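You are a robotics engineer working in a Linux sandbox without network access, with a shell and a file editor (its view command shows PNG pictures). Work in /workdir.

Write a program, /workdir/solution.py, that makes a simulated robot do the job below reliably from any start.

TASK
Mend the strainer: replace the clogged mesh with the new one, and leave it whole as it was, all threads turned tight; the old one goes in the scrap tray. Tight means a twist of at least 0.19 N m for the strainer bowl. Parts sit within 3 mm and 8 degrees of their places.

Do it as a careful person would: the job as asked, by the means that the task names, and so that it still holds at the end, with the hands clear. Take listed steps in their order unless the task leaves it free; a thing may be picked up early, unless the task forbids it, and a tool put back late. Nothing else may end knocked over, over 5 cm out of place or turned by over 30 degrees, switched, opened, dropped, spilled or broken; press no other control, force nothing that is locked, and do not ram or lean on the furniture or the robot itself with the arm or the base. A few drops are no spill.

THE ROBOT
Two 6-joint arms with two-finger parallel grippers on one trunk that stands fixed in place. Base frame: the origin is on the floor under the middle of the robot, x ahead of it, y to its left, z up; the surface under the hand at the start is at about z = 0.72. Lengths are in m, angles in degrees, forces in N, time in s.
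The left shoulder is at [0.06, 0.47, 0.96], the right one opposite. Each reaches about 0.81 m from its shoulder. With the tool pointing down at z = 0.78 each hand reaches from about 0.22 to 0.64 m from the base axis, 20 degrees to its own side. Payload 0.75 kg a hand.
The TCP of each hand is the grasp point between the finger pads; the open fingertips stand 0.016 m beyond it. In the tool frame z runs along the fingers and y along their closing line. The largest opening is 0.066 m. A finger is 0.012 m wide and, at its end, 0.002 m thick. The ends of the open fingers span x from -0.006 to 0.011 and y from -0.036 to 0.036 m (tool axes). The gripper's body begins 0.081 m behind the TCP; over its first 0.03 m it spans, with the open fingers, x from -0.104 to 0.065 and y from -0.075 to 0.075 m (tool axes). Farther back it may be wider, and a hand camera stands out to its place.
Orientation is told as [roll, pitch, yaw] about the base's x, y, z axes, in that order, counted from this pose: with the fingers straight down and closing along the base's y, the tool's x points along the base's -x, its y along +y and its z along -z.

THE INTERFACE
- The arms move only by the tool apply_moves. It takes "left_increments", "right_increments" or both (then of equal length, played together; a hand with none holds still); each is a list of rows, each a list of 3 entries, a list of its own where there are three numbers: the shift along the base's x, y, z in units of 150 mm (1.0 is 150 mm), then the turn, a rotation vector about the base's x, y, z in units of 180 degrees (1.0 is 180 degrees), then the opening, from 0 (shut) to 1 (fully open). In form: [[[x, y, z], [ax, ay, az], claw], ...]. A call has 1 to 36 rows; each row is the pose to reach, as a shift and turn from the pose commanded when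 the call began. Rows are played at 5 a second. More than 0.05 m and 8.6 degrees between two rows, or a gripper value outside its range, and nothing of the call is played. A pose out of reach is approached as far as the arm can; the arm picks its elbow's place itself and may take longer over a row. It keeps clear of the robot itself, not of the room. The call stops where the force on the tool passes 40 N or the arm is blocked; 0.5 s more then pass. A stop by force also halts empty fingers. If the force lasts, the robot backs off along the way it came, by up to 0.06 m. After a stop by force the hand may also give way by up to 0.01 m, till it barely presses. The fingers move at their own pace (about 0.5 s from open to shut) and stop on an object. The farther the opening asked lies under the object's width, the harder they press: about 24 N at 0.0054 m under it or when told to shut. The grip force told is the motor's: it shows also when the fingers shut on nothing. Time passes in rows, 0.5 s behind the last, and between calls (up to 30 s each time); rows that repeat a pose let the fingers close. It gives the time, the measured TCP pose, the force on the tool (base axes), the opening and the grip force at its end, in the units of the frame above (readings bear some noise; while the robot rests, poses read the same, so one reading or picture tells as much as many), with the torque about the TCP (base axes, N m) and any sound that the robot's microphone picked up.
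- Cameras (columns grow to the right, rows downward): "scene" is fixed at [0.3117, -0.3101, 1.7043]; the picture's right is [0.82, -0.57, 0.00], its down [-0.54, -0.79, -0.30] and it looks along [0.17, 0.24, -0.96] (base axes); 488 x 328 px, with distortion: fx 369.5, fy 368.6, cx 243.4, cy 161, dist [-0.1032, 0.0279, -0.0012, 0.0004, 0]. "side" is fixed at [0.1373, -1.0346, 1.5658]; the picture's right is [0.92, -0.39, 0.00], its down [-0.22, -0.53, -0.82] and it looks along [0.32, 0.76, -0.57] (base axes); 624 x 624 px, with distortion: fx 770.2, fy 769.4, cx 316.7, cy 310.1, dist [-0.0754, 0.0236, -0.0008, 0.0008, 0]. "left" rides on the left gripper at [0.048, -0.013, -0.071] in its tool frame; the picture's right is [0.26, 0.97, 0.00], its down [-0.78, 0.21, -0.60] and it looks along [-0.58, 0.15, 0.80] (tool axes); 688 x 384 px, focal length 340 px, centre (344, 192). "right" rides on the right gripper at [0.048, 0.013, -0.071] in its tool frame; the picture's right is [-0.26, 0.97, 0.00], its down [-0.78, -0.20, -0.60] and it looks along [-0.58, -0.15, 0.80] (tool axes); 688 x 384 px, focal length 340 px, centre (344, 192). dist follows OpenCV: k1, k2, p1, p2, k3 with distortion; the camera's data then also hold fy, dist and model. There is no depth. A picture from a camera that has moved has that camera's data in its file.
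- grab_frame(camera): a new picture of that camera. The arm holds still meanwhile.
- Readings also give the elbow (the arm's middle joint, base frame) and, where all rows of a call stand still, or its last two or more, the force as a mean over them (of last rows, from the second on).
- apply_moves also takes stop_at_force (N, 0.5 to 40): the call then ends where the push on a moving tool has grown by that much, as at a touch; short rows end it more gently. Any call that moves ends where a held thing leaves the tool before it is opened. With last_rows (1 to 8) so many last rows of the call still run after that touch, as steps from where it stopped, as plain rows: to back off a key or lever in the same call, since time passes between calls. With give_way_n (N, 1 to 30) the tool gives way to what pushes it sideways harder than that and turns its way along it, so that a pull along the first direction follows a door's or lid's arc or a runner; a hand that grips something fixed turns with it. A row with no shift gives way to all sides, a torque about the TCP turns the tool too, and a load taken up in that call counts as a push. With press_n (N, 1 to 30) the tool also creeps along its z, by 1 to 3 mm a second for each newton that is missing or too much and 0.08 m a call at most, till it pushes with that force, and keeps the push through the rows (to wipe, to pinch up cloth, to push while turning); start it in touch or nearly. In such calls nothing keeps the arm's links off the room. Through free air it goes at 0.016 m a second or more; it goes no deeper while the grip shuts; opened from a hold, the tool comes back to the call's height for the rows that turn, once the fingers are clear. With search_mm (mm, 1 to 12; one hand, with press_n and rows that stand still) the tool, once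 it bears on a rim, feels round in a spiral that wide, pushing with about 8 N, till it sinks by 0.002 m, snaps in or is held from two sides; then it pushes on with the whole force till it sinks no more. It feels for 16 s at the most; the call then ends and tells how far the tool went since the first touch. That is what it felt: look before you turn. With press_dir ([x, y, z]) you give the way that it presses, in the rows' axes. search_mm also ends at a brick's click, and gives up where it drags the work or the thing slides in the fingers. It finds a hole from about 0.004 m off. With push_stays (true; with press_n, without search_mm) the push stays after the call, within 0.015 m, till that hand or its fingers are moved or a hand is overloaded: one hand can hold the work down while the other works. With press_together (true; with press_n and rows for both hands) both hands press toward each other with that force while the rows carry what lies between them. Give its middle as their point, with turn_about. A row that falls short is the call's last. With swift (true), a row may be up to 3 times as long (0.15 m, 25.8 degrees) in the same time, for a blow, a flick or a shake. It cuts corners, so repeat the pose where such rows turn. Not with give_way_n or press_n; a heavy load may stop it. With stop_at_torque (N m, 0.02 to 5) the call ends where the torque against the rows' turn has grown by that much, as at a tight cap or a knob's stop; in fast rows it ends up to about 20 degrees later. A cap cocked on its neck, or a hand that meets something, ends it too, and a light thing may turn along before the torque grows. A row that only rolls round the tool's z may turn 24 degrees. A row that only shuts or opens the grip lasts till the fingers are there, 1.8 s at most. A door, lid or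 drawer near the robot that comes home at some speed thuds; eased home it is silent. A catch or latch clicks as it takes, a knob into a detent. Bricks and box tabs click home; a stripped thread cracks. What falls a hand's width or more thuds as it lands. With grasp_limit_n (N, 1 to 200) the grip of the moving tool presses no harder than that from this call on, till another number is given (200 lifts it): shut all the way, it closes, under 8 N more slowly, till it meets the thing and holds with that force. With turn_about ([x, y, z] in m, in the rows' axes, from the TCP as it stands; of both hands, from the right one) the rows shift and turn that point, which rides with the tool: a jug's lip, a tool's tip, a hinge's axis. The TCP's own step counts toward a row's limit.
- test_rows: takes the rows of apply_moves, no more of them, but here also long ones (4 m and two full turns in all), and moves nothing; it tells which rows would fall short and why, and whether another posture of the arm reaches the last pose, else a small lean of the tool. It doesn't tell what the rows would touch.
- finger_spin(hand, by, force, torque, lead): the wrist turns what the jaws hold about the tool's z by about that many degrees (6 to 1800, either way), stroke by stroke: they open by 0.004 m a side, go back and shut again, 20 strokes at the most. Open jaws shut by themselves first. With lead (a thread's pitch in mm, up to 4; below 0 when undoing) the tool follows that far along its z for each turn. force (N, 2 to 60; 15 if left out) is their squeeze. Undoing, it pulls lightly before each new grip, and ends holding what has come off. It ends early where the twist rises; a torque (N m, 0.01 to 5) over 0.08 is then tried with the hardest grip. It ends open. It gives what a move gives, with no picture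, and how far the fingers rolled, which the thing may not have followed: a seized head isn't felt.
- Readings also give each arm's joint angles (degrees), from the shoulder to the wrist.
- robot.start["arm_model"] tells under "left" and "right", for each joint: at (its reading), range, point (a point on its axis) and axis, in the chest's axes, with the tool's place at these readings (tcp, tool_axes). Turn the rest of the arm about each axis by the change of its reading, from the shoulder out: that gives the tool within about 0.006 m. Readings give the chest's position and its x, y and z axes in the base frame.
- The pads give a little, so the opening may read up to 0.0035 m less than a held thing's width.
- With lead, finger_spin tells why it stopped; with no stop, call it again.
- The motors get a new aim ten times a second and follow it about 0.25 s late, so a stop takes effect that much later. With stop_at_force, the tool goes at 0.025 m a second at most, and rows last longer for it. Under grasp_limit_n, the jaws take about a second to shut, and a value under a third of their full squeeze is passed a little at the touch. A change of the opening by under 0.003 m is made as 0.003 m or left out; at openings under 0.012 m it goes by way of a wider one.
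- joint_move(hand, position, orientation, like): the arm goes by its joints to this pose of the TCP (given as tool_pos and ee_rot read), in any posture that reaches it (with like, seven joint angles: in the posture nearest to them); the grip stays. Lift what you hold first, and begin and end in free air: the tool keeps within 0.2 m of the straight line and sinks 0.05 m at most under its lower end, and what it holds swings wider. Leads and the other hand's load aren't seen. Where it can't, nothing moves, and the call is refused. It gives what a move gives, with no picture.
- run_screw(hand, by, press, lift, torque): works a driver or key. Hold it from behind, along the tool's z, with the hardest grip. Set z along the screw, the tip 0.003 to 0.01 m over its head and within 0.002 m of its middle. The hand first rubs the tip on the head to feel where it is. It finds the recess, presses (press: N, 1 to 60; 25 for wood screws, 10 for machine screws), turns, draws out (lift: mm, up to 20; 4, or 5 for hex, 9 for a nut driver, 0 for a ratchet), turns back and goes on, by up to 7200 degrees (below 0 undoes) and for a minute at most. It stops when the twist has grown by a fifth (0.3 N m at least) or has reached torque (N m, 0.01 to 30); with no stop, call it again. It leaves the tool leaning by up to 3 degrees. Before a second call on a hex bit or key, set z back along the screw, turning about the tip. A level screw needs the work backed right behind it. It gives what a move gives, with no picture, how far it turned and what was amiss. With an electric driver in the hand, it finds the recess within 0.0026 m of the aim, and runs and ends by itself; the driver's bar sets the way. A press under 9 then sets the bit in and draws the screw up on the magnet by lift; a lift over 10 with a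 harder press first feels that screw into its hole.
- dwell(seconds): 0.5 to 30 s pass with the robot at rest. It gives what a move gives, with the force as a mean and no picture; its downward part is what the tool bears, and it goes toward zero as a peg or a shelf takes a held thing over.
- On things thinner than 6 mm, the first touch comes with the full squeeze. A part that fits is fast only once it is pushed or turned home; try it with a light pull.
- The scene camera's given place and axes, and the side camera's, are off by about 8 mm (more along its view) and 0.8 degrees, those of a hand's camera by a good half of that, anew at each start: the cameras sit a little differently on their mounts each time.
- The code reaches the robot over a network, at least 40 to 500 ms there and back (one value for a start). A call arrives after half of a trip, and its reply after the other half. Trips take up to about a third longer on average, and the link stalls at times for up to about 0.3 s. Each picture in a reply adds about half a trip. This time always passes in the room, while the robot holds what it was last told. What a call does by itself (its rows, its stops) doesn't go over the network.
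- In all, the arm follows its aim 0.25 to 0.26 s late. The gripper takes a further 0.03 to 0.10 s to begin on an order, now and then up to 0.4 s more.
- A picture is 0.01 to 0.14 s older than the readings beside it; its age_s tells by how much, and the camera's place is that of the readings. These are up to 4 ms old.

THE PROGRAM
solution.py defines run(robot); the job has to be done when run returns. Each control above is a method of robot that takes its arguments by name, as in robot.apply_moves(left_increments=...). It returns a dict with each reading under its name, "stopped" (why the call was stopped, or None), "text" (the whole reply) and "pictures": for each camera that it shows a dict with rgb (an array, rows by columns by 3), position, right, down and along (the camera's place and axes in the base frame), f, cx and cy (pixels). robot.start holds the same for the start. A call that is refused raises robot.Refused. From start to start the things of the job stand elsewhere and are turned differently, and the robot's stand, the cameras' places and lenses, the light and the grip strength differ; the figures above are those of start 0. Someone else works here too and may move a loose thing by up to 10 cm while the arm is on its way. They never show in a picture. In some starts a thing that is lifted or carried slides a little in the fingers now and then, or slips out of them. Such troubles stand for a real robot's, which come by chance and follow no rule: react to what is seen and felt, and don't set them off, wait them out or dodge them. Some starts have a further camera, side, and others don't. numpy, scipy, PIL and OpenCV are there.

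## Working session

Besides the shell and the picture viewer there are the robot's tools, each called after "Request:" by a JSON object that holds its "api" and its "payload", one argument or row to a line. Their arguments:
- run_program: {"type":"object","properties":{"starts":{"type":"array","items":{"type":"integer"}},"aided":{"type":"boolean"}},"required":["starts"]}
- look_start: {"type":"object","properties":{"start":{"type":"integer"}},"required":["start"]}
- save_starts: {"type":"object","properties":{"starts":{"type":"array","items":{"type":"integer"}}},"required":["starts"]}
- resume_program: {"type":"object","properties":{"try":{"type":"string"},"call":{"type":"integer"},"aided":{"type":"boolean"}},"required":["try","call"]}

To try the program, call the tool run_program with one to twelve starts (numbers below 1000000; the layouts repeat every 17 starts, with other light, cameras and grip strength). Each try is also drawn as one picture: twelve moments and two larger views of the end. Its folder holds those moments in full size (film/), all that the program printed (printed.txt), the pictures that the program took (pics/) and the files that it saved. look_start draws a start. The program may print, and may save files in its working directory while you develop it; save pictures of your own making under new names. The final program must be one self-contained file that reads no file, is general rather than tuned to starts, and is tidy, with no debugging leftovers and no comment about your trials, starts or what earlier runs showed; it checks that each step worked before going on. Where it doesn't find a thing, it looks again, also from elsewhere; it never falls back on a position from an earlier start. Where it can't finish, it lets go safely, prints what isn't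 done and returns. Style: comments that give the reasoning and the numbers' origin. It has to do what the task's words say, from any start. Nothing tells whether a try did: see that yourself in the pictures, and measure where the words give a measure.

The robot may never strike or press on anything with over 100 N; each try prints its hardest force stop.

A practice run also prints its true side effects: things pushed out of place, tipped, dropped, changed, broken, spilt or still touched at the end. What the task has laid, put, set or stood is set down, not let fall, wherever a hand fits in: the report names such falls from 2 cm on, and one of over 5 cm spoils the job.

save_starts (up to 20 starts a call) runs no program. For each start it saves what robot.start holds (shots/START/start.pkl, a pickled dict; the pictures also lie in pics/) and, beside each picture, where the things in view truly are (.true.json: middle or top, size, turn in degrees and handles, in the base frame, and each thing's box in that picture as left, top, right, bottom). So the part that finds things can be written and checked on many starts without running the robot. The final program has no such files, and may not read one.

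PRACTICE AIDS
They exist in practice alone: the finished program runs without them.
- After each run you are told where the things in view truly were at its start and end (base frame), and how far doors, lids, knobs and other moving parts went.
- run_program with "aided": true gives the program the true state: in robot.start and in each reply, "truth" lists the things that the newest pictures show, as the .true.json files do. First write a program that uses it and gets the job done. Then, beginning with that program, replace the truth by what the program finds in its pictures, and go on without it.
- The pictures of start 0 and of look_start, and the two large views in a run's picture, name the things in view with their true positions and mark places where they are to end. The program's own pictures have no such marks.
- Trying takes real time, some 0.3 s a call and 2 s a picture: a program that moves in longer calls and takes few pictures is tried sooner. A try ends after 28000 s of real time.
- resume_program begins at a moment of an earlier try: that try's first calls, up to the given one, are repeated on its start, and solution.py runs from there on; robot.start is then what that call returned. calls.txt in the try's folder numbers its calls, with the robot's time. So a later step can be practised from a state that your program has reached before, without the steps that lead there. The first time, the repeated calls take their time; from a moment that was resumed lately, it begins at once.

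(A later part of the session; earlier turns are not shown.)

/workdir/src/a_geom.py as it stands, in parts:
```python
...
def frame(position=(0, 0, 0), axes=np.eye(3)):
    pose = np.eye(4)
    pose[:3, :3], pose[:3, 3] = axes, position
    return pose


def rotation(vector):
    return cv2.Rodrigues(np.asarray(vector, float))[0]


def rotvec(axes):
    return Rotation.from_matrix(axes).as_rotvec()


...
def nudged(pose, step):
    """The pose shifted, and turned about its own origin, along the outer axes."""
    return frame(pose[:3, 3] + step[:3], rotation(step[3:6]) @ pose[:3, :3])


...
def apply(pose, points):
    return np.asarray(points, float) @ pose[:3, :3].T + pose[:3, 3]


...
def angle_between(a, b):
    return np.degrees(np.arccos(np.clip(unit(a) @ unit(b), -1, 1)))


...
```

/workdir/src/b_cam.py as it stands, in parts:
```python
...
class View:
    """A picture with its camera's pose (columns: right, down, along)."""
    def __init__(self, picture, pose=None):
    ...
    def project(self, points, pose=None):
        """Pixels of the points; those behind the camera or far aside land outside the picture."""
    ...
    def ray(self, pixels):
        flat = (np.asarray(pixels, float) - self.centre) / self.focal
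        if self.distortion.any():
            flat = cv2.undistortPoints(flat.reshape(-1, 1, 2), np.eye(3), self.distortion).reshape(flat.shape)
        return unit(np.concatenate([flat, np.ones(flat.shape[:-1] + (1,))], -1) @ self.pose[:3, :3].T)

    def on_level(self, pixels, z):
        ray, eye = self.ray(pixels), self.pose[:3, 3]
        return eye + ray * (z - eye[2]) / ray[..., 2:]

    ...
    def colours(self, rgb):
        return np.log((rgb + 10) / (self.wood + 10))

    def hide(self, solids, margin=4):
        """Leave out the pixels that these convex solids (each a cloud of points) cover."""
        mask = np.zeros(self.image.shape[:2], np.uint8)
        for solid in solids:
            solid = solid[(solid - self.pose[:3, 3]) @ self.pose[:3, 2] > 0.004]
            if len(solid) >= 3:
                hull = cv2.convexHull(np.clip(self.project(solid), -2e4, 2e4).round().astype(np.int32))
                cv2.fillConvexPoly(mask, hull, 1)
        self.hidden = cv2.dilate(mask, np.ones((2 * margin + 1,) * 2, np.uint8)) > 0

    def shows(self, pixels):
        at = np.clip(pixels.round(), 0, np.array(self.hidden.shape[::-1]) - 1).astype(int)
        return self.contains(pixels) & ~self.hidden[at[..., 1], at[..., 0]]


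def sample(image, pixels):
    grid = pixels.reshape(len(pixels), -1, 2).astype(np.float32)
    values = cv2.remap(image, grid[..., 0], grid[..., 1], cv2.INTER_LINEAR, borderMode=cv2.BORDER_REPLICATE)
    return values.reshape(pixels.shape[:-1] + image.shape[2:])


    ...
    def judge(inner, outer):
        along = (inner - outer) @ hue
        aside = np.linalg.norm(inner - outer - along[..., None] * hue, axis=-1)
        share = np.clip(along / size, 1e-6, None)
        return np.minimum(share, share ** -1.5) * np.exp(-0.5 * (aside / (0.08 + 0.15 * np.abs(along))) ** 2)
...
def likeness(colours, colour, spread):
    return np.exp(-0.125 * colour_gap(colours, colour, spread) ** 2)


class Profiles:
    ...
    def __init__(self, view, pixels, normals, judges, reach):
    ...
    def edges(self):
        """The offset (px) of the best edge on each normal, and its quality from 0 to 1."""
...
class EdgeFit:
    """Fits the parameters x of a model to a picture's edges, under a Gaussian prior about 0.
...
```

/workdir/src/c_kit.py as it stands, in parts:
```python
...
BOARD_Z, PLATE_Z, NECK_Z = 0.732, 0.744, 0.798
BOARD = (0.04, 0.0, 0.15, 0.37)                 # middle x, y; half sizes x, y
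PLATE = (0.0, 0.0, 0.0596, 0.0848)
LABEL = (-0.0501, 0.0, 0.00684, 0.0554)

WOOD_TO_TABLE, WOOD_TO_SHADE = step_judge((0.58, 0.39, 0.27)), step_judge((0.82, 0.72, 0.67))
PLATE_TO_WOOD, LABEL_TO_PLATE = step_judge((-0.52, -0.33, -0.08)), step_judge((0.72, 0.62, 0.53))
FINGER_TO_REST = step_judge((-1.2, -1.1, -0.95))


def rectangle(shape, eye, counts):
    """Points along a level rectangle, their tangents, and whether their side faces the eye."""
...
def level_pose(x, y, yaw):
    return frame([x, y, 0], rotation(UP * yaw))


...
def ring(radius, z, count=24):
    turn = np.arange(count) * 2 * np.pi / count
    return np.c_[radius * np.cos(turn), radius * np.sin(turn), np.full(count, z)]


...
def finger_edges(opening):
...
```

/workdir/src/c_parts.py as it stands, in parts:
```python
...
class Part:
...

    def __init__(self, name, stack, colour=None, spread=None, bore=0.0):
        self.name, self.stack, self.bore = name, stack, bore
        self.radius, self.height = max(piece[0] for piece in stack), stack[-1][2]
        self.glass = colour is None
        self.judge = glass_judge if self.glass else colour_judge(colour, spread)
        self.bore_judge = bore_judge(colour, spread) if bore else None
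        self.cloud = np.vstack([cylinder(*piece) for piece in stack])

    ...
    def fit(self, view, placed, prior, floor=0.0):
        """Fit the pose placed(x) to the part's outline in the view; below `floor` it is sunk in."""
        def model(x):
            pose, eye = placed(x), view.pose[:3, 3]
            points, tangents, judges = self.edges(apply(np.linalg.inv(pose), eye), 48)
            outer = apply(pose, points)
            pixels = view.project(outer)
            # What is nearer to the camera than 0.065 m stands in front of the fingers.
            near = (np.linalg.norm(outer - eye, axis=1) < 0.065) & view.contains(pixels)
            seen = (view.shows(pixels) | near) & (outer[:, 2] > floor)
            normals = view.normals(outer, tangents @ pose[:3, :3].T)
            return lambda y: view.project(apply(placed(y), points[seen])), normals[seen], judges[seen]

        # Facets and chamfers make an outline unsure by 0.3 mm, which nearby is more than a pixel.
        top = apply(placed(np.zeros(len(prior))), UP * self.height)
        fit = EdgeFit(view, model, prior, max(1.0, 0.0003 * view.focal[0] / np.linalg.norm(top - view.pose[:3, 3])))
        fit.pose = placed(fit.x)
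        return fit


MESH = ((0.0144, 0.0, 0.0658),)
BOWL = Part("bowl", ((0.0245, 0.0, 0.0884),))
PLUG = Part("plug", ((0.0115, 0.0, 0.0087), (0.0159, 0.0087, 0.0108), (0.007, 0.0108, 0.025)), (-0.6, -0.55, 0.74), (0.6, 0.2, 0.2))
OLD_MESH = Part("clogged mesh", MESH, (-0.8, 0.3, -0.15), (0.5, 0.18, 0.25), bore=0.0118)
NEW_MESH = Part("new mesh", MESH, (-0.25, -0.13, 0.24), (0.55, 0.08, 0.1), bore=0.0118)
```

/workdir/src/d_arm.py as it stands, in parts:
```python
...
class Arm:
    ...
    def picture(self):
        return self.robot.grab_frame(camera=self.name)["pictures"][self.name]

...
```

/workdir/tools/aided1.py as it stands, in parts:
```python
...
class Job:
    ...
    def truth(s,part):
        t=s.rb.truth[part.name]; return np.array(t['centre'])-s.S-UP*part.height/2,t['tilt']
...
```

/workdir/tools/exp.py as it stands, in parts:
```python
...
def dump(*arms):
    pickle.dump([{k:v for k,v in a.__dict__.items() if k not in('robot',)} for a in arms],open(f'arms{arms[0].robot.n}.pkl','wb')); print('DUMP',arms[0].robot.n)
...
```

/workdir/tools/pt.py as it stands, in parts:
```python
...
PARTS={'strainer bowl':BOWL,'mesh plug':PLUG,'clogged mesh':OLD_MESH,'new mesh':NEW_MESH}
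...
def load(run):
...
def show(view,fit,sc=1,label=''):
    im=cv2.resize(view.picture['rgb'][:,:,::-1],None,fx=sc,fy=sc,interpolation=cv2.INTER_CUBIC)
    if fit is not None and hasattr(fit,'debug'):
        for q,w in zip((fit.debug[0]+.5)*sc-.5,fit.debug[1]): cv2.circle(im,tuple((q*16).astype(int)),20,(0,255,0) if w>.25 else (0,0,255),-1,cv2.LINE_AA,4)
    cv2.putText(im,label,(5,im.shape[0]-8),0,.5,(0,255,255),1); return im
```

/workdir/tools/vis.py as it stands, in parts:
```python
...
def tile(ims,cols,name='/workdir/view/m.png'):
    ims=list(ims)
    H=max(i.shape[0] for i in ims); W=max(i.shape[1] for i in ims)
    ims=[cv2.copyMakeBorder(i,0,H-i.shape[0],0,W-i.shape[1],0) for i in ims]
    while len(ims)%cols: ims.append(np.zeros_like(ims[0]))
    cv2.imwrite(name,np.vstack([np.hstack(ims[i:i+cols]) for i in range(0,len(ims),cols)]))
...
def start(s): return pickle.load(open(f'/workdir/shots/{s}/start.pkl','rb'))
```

View /workdir/view/m.png

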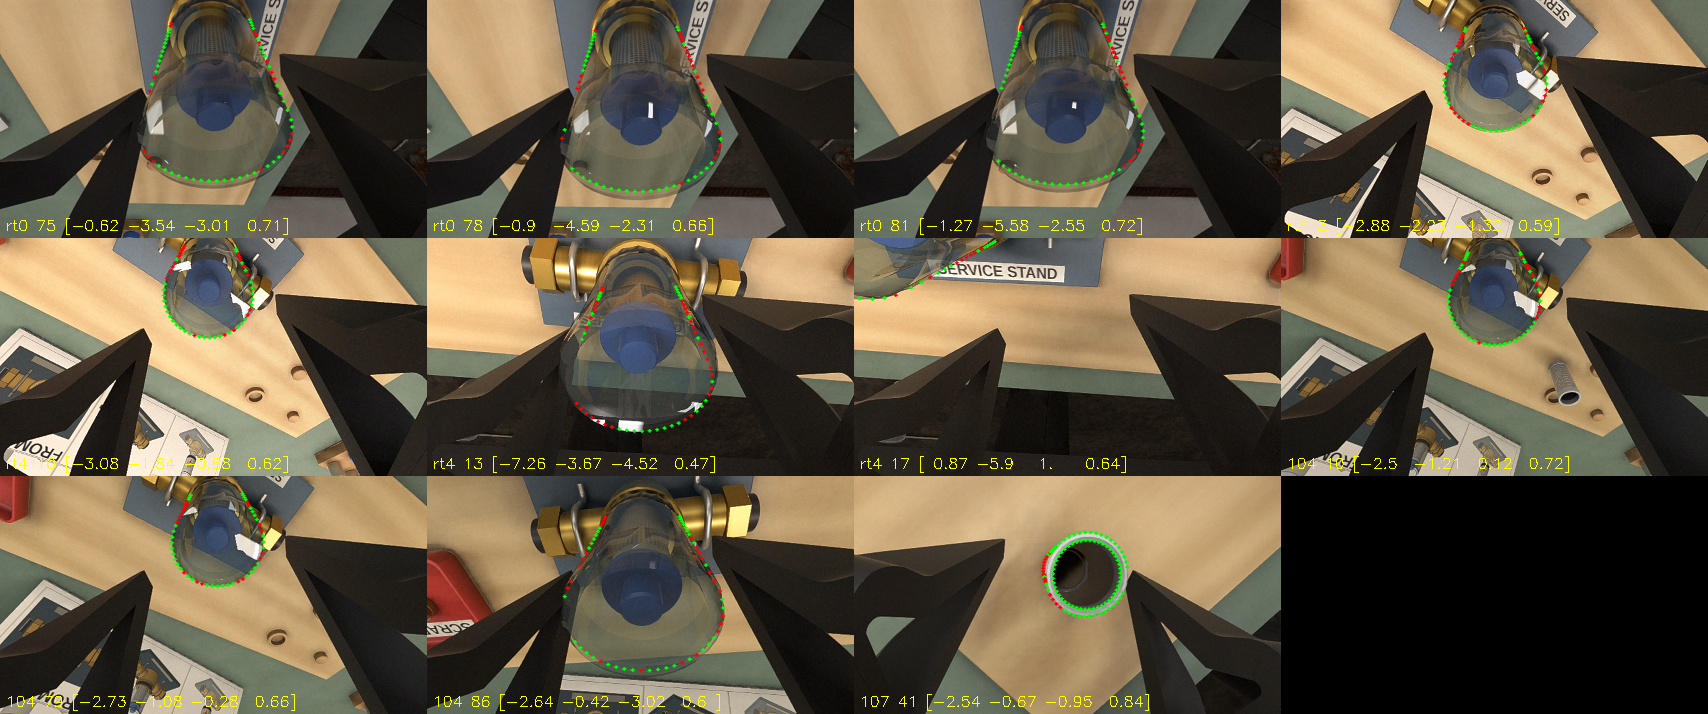

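```bash
cd /workdir; python3 - <<'E'
s=open('src/c_parts.py').read()
s=s.replace('''    def __init__(self, name, stack, colour=None, spread=None, bore=0.0):
        self.name, self.stack, self.bore = name, stack, bore
''','''    def __init__(self, name, stack, colour=None, spread=None, bore=0.0, lying=((90, 18),)):
        self.name, self.stack, self.bore = name, stack, bore
        self.rests = [(0.0, 0.0)] + [(np.radians(tilt), np.pi * k / 18 * (1 if tilt == 90 else 3))
                                     for tilt, count in lying for k in range(count)]
''')
s=s.replace('''        fit.pose = placed(fit.x)
        return fit
''','''        fit.pose = placed(fit.x)
        whole = len(self.edges(apply(np.linalg.inv(fit.pose), view.pose[:3, 3]), 48)[0])
        fit.merit = fit.hits / max(fit.sought, 0.6 * whole)
        return fit

    def resting(self, middle, tilt, yaw):
        """The pose in which the part rests at this tilt, with its middle over this point of the ground."""
        axes = rotation(UP * yaw) @ rotation([0, tilt, 0])
        return frame(middle - axes[:, 2] * [1, 1, 0] * self.height / 2 - UP * (self.cloud @ axes[2]).min(), axes)

    def fit_resting(self, view, middle, tilt, yaw, doubt):
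        lies = tilt > 0
        return self.fit(view, lambda x: self.resting(middle + x[:3], tilt + lies * x[3], yaw + x[4]),
                        [doubt, doubt, 0.002, 0.08, 0.15])

    def search(self, view, ground):
        """The best fit of the part anywhere in the view, upright or lying on ground(point), or None."""
        answers = {judge: view.answers(judge) for judge in (self.judge, self.bore_judge) if judge}
        shifts = np.stack(np.meshgrid(*[np.arange(-14, 16, 4)] * 2), -1).reshape(-1, 1, 2)
        height, width = view.hidden.shape
        guesses = []
        for cell in np.stack(np.meshgrid(np.arange(16, width, 32), np.arange(16, height, 32)), -1).reshape(-1, 2):
            for tilt, yaw in self.rests:
                rise = apply(self.resting(np.zeros(3), tilt, yaw), UP * self.height / 2)[2]
                middle = ground(view.on_level(cell, BOARD_Z + rise))
                if middle is None or view.ray(cell)[2] > -0.4:
                    break
                middle = view.on_level(cell, middle[2] + rise) - rise * UP
                pose = self.resting(middle, tilt, yaw)
                points, tangents, judges = self.edges(apply(np.linalg.inv(pose), view.pose[:3, 3]), 24)
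                normals = view.normals(apply(pose, points), tangents @ pose[:3, :3].T)
                way = np.round(np.arctan2(normals[:, 1], normals[:, 0]) * 8 / np.pi).astype(int) % 16
                pixels = view.project(apply(pose, points)) + shifts
                shown = view.shows(pixels)
                at = np.where(shown[..., None], pixels.round(), 0).astype(int)
                found = sum(answer[way, at[..., 1], at[..., 0]] * (judges == judge) for judge, answer in answers.items())
                score = (found * shown).sum(1) / np.maximum(shown.sum(1), 0.7 * len(points))
                spot = view.on_level(cell + shifts[score.argmax(), 0], middle[2] + rise) - rise * UP
                guesses.append((score.max(), spot, tilt, yaw))
        guesses.sort(key=lambda guess: -guess[0])
        fits = [self.fit_resting(view, *guess[1:], 0.003) for guess in guesses[:12]]
        for fit, guess in zip(fits, guesses): fit.rough = guess[0]
        return max(fits, key=lambda fit: fit.merit + fit.rough, default=None)
''')
s=s.replace("(-0.6, -0.55, 0.74), (0.6, 0.2, 0.2))","(-0.6, -0.55, 0.74), (0.6, 0.2, 0.2), lying=((60, 12), (122, 12)))")
open('src/c_parts.py','w').write(s)
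s=open('src/b_cam.py').read()
s=s.replace('''    def hide(self''','''    def answers(self, judge):
        """For 16 ways that an edge may face: how well one within 2 px of each pixel suits the judge."""
        log = self.colours(cv2.GaussianBlur(self.image, (0, 0), 0.8))
        right, down = cv2.Sobel(log, -1, 1, 0), cv2.Sobel(log, -1, 0, 1)
        slope = (right ** 2 + down ** 2).sum(2) + 1e-3
        answers = []
        for turn in np.arange(16) * np.pi / 8:
            x, y = float(np.cos(turn)), float(np.sin(turn))
            inner, outer = (cv2.warpAffine(log, np.array([[1, 0, k * x], [0, 1, k * y]]), log.shape[1::-1]) for k in (2, -2))
            square = np.clip((((x * right + y * down) ** 2).sum(2) / slope - 0.6) / 0.25, 0, 1)
            answers.append(cv2.dilate(np.minimum(judge(inner, outer), 0.7) * square / 0.7, np.ones((5, 5))))
        return np.array(answers)

    def hide(self''')
open('src/b_cam.py','w').write(s)
E
cat > /tmp/t6.py <<'E'
import sys; sys.path.insert(0,'/workdir/tools')
from pt import *
import time
def ground(p):
    x,y=p[:2]
    if not(-.16<x<.22 and -.55<y<.46): return None
    z=.744 if abs(x)<.06 and abs(y)<.085 else .736 if abs(x-.07)<.06 and abs(y+.25)<.07 else .732 if abs(x-.04)<.15 and abs(y)<.37 else .72
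    return np.array([x,y,z])
R=[]
for run in sys.argv[2:]:
  V=load(run)
  for v in V:
    if 'view' not in v or not v['tag'].startswith(('survey','dropped','far')): continue
    if run[:3]=='025' and v['i']%2: continue
    S=np.array(v['truth']['strainer stand']['centre'])*[1,1,0]; view=v['view']
    for n,p in PARTS.items():
        t=v['truth'].get(n); c=np.array(t['centre'])-S if t else np.ones(3)
        px=view.project(c+np.vstack([ring(p.radius,0,6),ring(p.height/2.2,0,6)])); vis_=view.shows(px).mean()
        t0=time.time(); fit=p.search(view,ground)
        if fit is None: continue
        m=apply(fit.pose,UP*p.height/2); e=np.linalg.norm(m-c)
        R.append(dict(run=run,i=v['i'],n=n,vis=vis_,onS=np.hypot(*c[:2])<.02,e=e,merit=fit.merit,rough=fit.rough,tilt=t['tilt'] if t else -1,ftilt=angle_between(fit.pose[:3,2],UP),dt=time.time()-t0,d=np.linalg.norm(m-view.pose[:3,3]),im=show(view,fit,.5,f"{run[-3:]} {v['i']} {n} m{fit.merit:.2f} r{fit.rough:.2f} e{e*1e3:.0f}")))
pickle.dump(R,open(sys.argv[1],'wb'))
E
cat > /tmp/t7.py <<'E'
import sys; sys.path.insert(0,'/workdir/tools')
from pt import *
R=pickle.load(open('/tmp/a.pkl','rb'))+pickle.load(open('/tmp/b.pkl','rb')); ims=[]
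print('time',np.mean([r['dt'] for r in R]))
for n in PARTS:
    Q=[r for r in R if r['n']==n]; key=lambda r:r['merit']+r['rough']
    T=sorted([r for r in Q if r['e']<.012],key=key); F=sorted([r for r in Q if r['e']>=.012],key=lambda r:-key(r))
    print(n,'\n true',' '.join(f"{r['merit']:.2f}/{r['rough']:.2f}" for r in T[:10]),len(T),'\n false',' '.join(f"{r['merit']:.2f}/{r['rough']:.2f}" for r in F[:10]),len(F))
    M=[r for r in F if r['vis']>.7 and not r['onS']]; print(' missed',[(r['run'][-3:],r['i'],round(r['d'],2)) for r in M],'\n err',np.percentile([r['e']*1e3 for r in T],[50,90,100]),'tilt',[(r['tilt'],int(r['ftilt'])) for r in T if abs(r['tilt']-r['ftilt'])>8])
    ims+=[r['im'] for r in (F[:3]+M[:1]+T[:2])[:5]]
vis.tile(ims,5)
E
export OMP_NUM_THREADS=1 OPENBLAS_NUM_THREADS=1; time (python3 /tmp/t6.py /tmp/a.pkl 025_start120 025_start121 024_start101 & python3 /tmp/t6.py /tmp/b.pkl 025_start122 025_start128 024_start107; wait); python3 /tmp/t7.py
```

```text
time 3.2127156630158424
strainer bowl 
 true 0.72/0.72 0.72/0.72 0.74/0.72 0.75/0.73 0.75/0.74 0.74/0.78 0.76/0.83 0.77/0.82 0.78/0.83 0.78/0.85 19 
 false 0.63/0.75 0.64/0.73 0.59/0.76 0.62/0.72 0.61/0.72 0.57/0.75 0.59/0.71 0.62/0.69 0.58/0.69 0.59/0.66 29
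 missed [] 
 err [2.37 4.99 6.56] tilt []
mesh plug 
 true 0.32/0.26 0.52/0.23 0.64/0.84 0.80/0.87 0.79/0.93 0.90/0.86 0.81/0.95 0.81/0.96 0.98/0.98 1.00/0.97 12 
 false 0.94/1.00 0.77/0.88 0.68/0.94 0.62/0.91 0.60/0.89 0.55/0.87 0.56/0.85 0.56/0.78 0.58/0.73 0.57/0.71 36
 missed [('128', 28, np.float64(0.31)), ('120', 32, np.float64(0.22)), ('120', 36, np.float64(0.23)), ('120', 22, np.float64(0.23))] 
 err [2.63 6.82 8.79] tilt [(0, 58), (49, 135), (0, 54)]
clogged mesh 
 true  0 
 false 0.56/0.56 0.59/0.53 0.55/0.51 0.48/0.57 0.49/0.55 0.28/0.74 0.50/0.49 0.55/0.43 0.49/0.49 0.47/0.51 48
real	5m9.884s
user	10m9.774s
sys	0m3.092s
Traceback (most recent call last):
  File "/tmp/t7.py", line 9, in <module>
    M=[r for r in F if r['vis']>.7 and not r['onS']]; print(' missed',[(r['run'][-3:],r['i'],round(r['d'],2)) for r in M],'\n err',np.percentile([r['e']*1e3 for r in T],[50,90,100]),'tilt',[(r['tilt'],int(r['ftilt'])) for r in T if abs(r['tilt']-r['ftilt'])>8])
                                                                                                                                   ~~~~~~~~~~~~~^^^^^^^^^^^^^^^^^^^^^^^^^^^^^^^^^^^^^
IndexError: index -1 is out of bounds for axis 0 with size 0
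```

View /workdir/view/m.png

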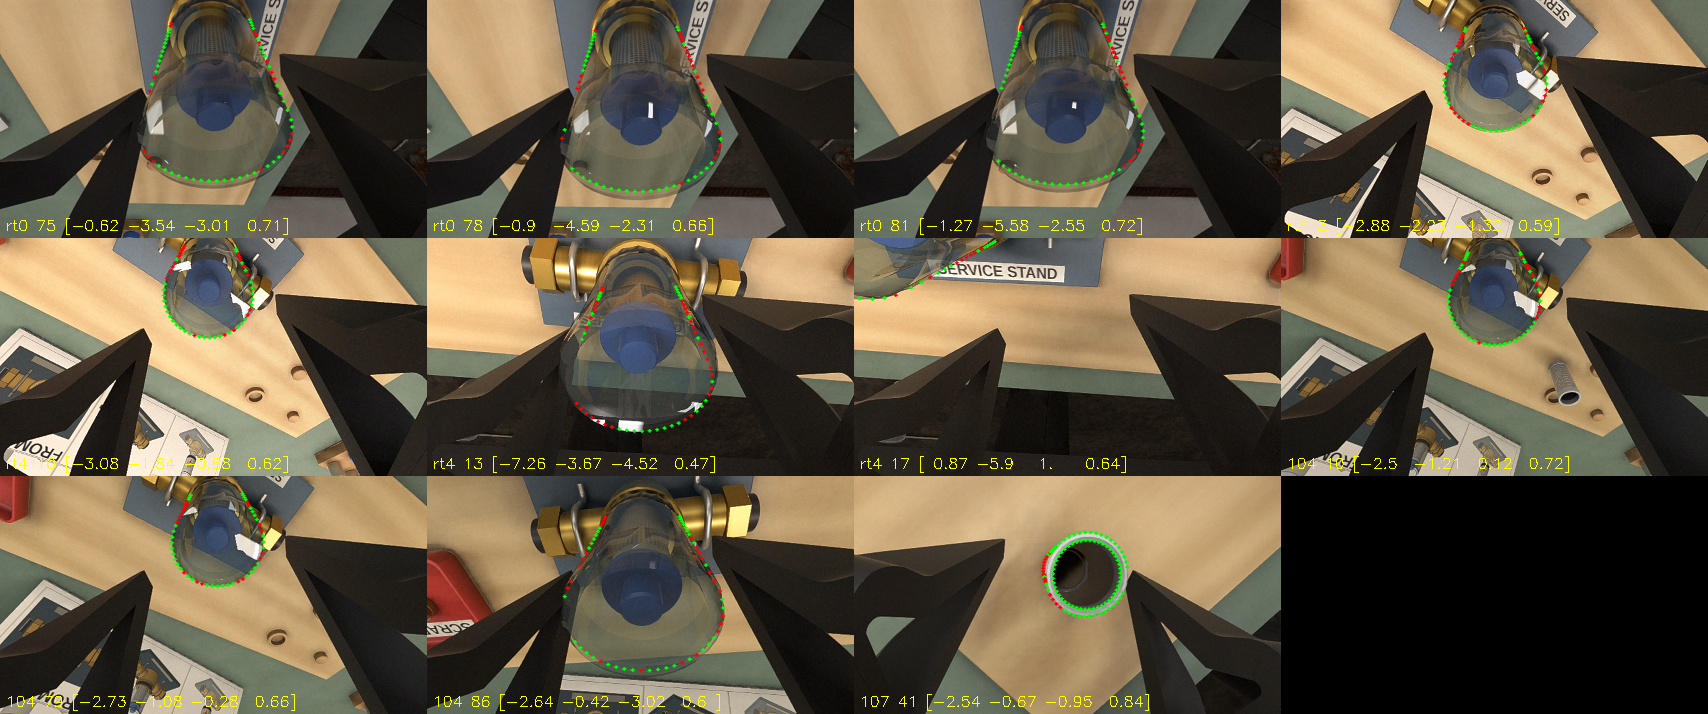

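```bash
cd /workdir; sed -i "s/np.percentile(\[r\['e'\]\*1e3 for r in T\],/np.percentile([r['e']*1e3 for r in T]+[0],/; s/round(r\['d'\],2)/int(r['d']*100)/" /tmp/t7.py; python3 /tmp/t7.py | tail -9
```

```text
 true  0 
 false 0.56/0.56 0.59/0.53 0.55/0.51 0.48/0.57 0.49/0.55 0.28/0.74 0.50/0.49 0.55/0.43 0.49/0.49 0.47/0.51 48
 missed [('122', 30, 42)] 
 err [0. 0. 0.] tilt []
new mesh 
 true 0.68/0.89 0.68/0.89 0.68/0.93 0.69/0.94 0.79/0.92 0.84/0.91 0.87/0.96 1.00/0.85 0.95/0.92 0.88/1.00 16 
 false 0.79/0.62 0.65/0.71 0.57/0.78 0.63/0.72 0.63/0.72 0.54/0.78 0.56/0.72 0.58/0.70 0.53/0.75 0.61/0.64 32
 missed [] 
 err [1.24 3.41 4.02] tilt []
```

View /workdir/view/m.png

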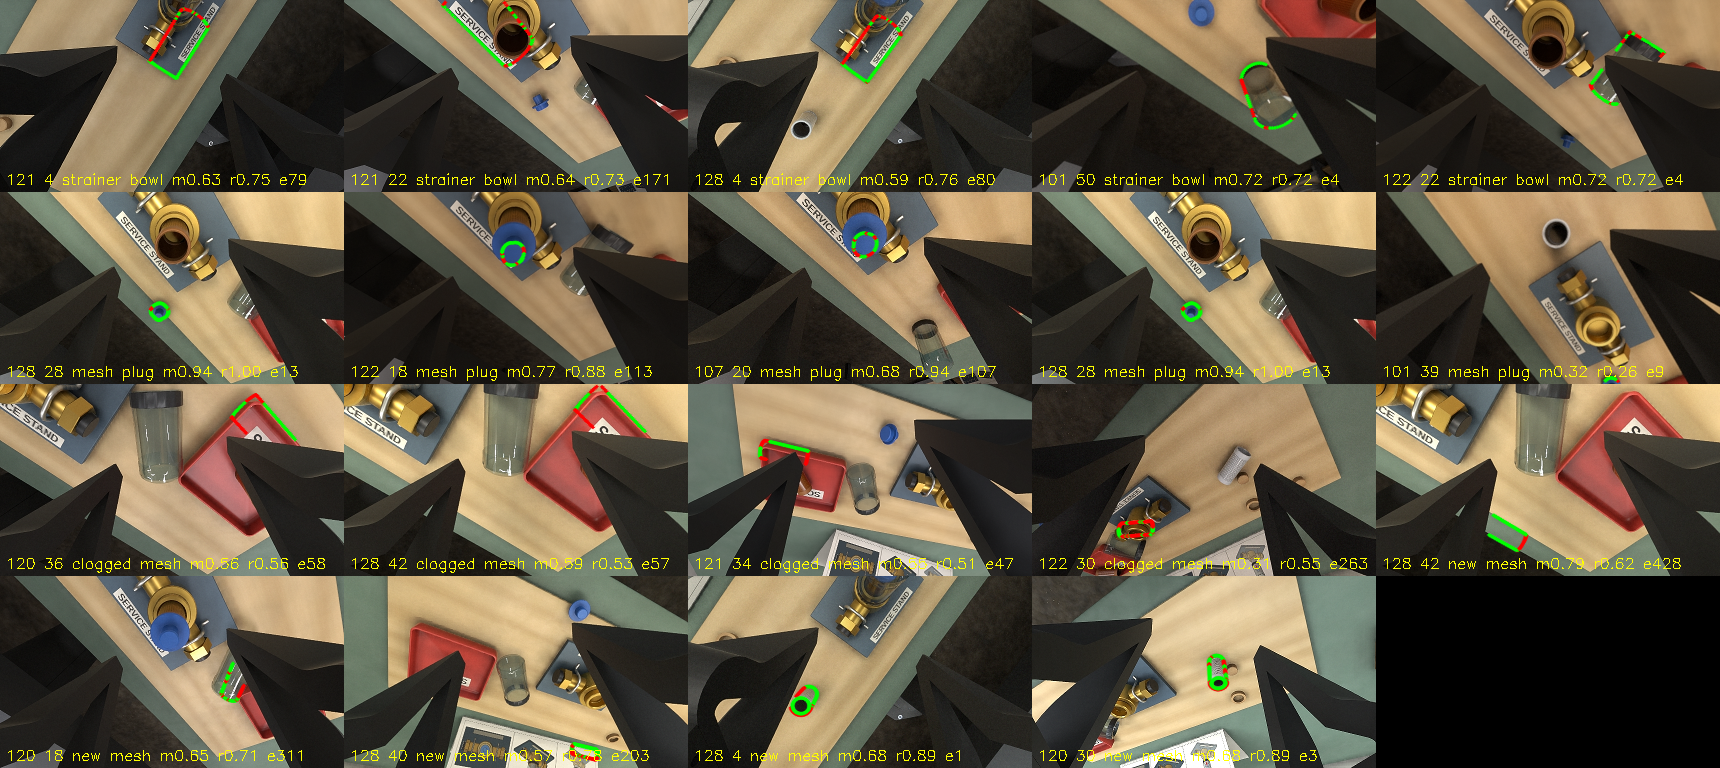

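```bash
cd /workdir; cat > src/c_room.py <<'E'
# ---------------------------------------------------------------- what stands where

def level_grid(middle, half, step):
    """Points on a level, as a picture whose rows run along x."""
    x, y = (np.arange(-round(size / step), round(size / step) + 1) * step for size in half)
    return np.stack(np.meshgrid(x, y, [0.0], indexing="ij"), -1)[:, :, 0] + middle


def within(shape, pose, points, margin=0.0):
    """Whether the points lie over a rectangle that stands at this pose."""
    return (np.abs(apply(np.linalg.inv(pose), points)[..., :2] - shape[:2]) < np.add(shape[2:], margin)).all(-1)


def match_level(view, middle, half, yaws, patches):
    """The pose within `half` of `middle` at which coloured rectangles best cover their colours.

    patches: (rectangle, colour, weight). Returns the pose, and for the first patch the area
    (m2) in view that has its colour, less the area that has not.
    """
    size = np.hypot(*np.add(np.abs(patches[0][0][:2]), patches[0][0][2:]))
    grid, around = level_grid(middle, np.add(half, size), 0.004), level_grid(np.zeros(3), (size, size), 0.004)
    pixels = view.project(grid)
    colours = view.colours(sample(view.image, pixels))
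    votes = [((2 * likeness(colours, *colour) - 1) * view.shows(pixels)).astype(np.float32) for _, colour, _ in patches]
    best = (-np.inf, None, None)
    for yaw in yaws:
        areas = [cv2.matchTemplate(vote, within(shape, level_pose(0, 0, yaw), around).astype(np.float32), cv2.TM_CCORR)
                 for vote, (shape, _, _) in zip(votes, patches)]
        spots = grid[len(around) // 2:, len(around) // 2:][:areas[0].shape[0], :areas[0].shape[1]]
        # Of places that fit equally well, as when only a corner is in view, the nearest wins.
        score = sum(area * patch[2] for area, patch in zip(areas, patches)) - 100 * np.linalg.norm(spots - middle, axis=2)
        at = np.unravel_index(score.argmax(), score.shape)
        if score[at] > best[0]:
            best = (score[at], level_pose(*spots[at][:2], yaw), areas[0][at] * 0.004 ** 2)
    return best[1:]


E
python3 - <<'E'
s=open('/workdir/src/c_kit.py').read()
s=s.replace('''LABEL = (-0.0501, 0.0, 0.00684, 0.0554)
''','''LABEL = (-0.0501, 0.0, 0.00684, 0.0554)
TRAY = (0.0, 0.0, 0.06, 0.07)

# Colours beside the wood's (see colour_gap), with how far they spread in light and shade.
WOOD = (0.0, 0.0, 0.0), (0.7, 0.12, 0.14)
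SLATE = (-0.4, -0.25, 0.35), (0.6, 0.12, 0.1)
RED = (-0.8, 0.76, 0.16), (0.7, 0.25, 0.25)
''')
open('/workdir/src/c_kit.py','w').write(s)
E
cat > /tmp/t8.py <<'E'
import sys; sys.path.insert(0,'/workdir/tools')
from pt import *
E=[];P=[]
for s in range(57):
    st=vis.start(s); T=vis.truth(s); v=View(st['pictures']['scene']); P.append(v.pose[:3,3])
    v.hidden=cv2.GaussianBlur(v.image,(0,0),1.5).max(2)<55
    kit,area=match_level(v,np.array([.5,0,BOARD_Z]),(.25,.35),np.radians(np.arange(-44,45,2)),[(BOARD,WOOD,1),(PLATE,SLATE,1)])
    tray,ta=match_level(v,np.array([.5,0,.75]),(.3,.55),np.radians(np.arange(-88,90,8)),[(TRAY,RED,1)])
    S=T['strainer kit board']-[.04,0,0]
    sh=[]
    for h in('left','right'):
        class R: start=st
        a=Arm(R,h,frame(S*[1,1,0])); view=View(st['pictures'][h],a.given_mount); pts,tg=finger_edges(.066)
        fit=EdgeFit(view,lambda x:(lambda y:view.project(pts,nudged(view.pose,y)),view.normals(pts,tg,nudged(view.pose,x)),np.full(len(pts),FINGER_TO_REST)),[.005]*6); sh.append(fit.share)
    E.append(np.r_[(kit[:2,3]-S[:2])*1e3,np.degrees(rotvec(kit[:3,:3])[2]),area,(tray[:2,3]-kit[:2,3]-[.07,-.25])*1e3,ta*100,sh])
E=np.array(E); print(np.percentile(E,[0,10,50,90,100],axis=0)); print(np.percentile(P,[0,50,100],axis=0)); print(np.flatnonzero(np.abs(E[:,:2]).max(1)>30))
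E
time python3 /tmp/t8.py
```

```text
[[ -21.    -26.     -2.      0.02 -322.   -250.     -0.12    0.78    0.76]
 [  -9.    -14.8     0.      0.04 -283.6   -10.     -0.      0.84    0.81]
 [  -1.      0.      0.      0.08   -2.      2.      0.58    0.92    0.9 ]
 [  11.     14.8     0.      0.12    2.    337.2     1.01    0.97    0.96]
 [  23.     30.      2.      0.14  322.    834.      1.09    0.99    0.99]]
[[-0.03 -0.91  1.35]
 [ 0.22 -0.15  1.7 ]
 [ 0.95  1.27  2.07]]
[]
real	0m36.868s
user	0m46.744s
sys	0m0.511s
```

```bash
cd /workdir; cat > /tmp/t9.py <<'E'
import sys; sys.path.insert(0,'/workdir/tools')
from pt import *
L=[]
for s in range(57):
    st=vis.start(s); v=View(st['pictures']['scene'])
    v.hidden=cv2.GaussianBlur(v.image,(0,0),1.5).max(2)<55
    kit,area=match_level(v,np.array([.5,0,BOARD_Z]),(.25,.35),np.radians(np.arange(-4,5,2)),[(BOARD,WOOD,1),(PLATE,SLATE,1)])
    g=apply(kit,level_grid(np.array([.04,0,BOARD_Z]),(.14,.36),.01)); px=v.project(g); c=v.colours(sample(v.image,px))[v.shows(px)]; m=np.median(c,0)
    L.append((area,s,np.array([m[1],m[0]-m[1],m[2]-m[1]]),v))
L.sort(key=lambda e:e[0]); print([(e[1],round(float(e[0]),3),e[2]) for e in L[:6]]); print(np.percentile([e[2] for e in L],[0,50,100],axis=0))
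vis.tile([cv2.resize(e[3].picture['rgb'][:,:,::-1],(440,296)) for e in L[:6]],3)
E
python3 /tmp/t9.py
```

```text
[(21, 0.017, array([ 0.15, -0.06,  0.08], dtype=float32)), (28, 0.02, array([ 0.13, -0.05,  0.1 ], dtype=float32)), (11, 0.031, array([ 0.05, -0.11,  0.04], dtype=float32)), (49, 0.04, array([ 0.1 , -0.02,  0.04], dtype=float32)), (29, 0.042, array([ 0.16, -0.02,  0.08], dtype=float32)), (4, 0.043, array([ 0.3 , -0.02,  0.03], dtype=float32))]
[[-0.15 -0.11 -0.07]
 [ 0.1  -0.03  0.03]
 [ 0.36  0.05  0.13]]
```

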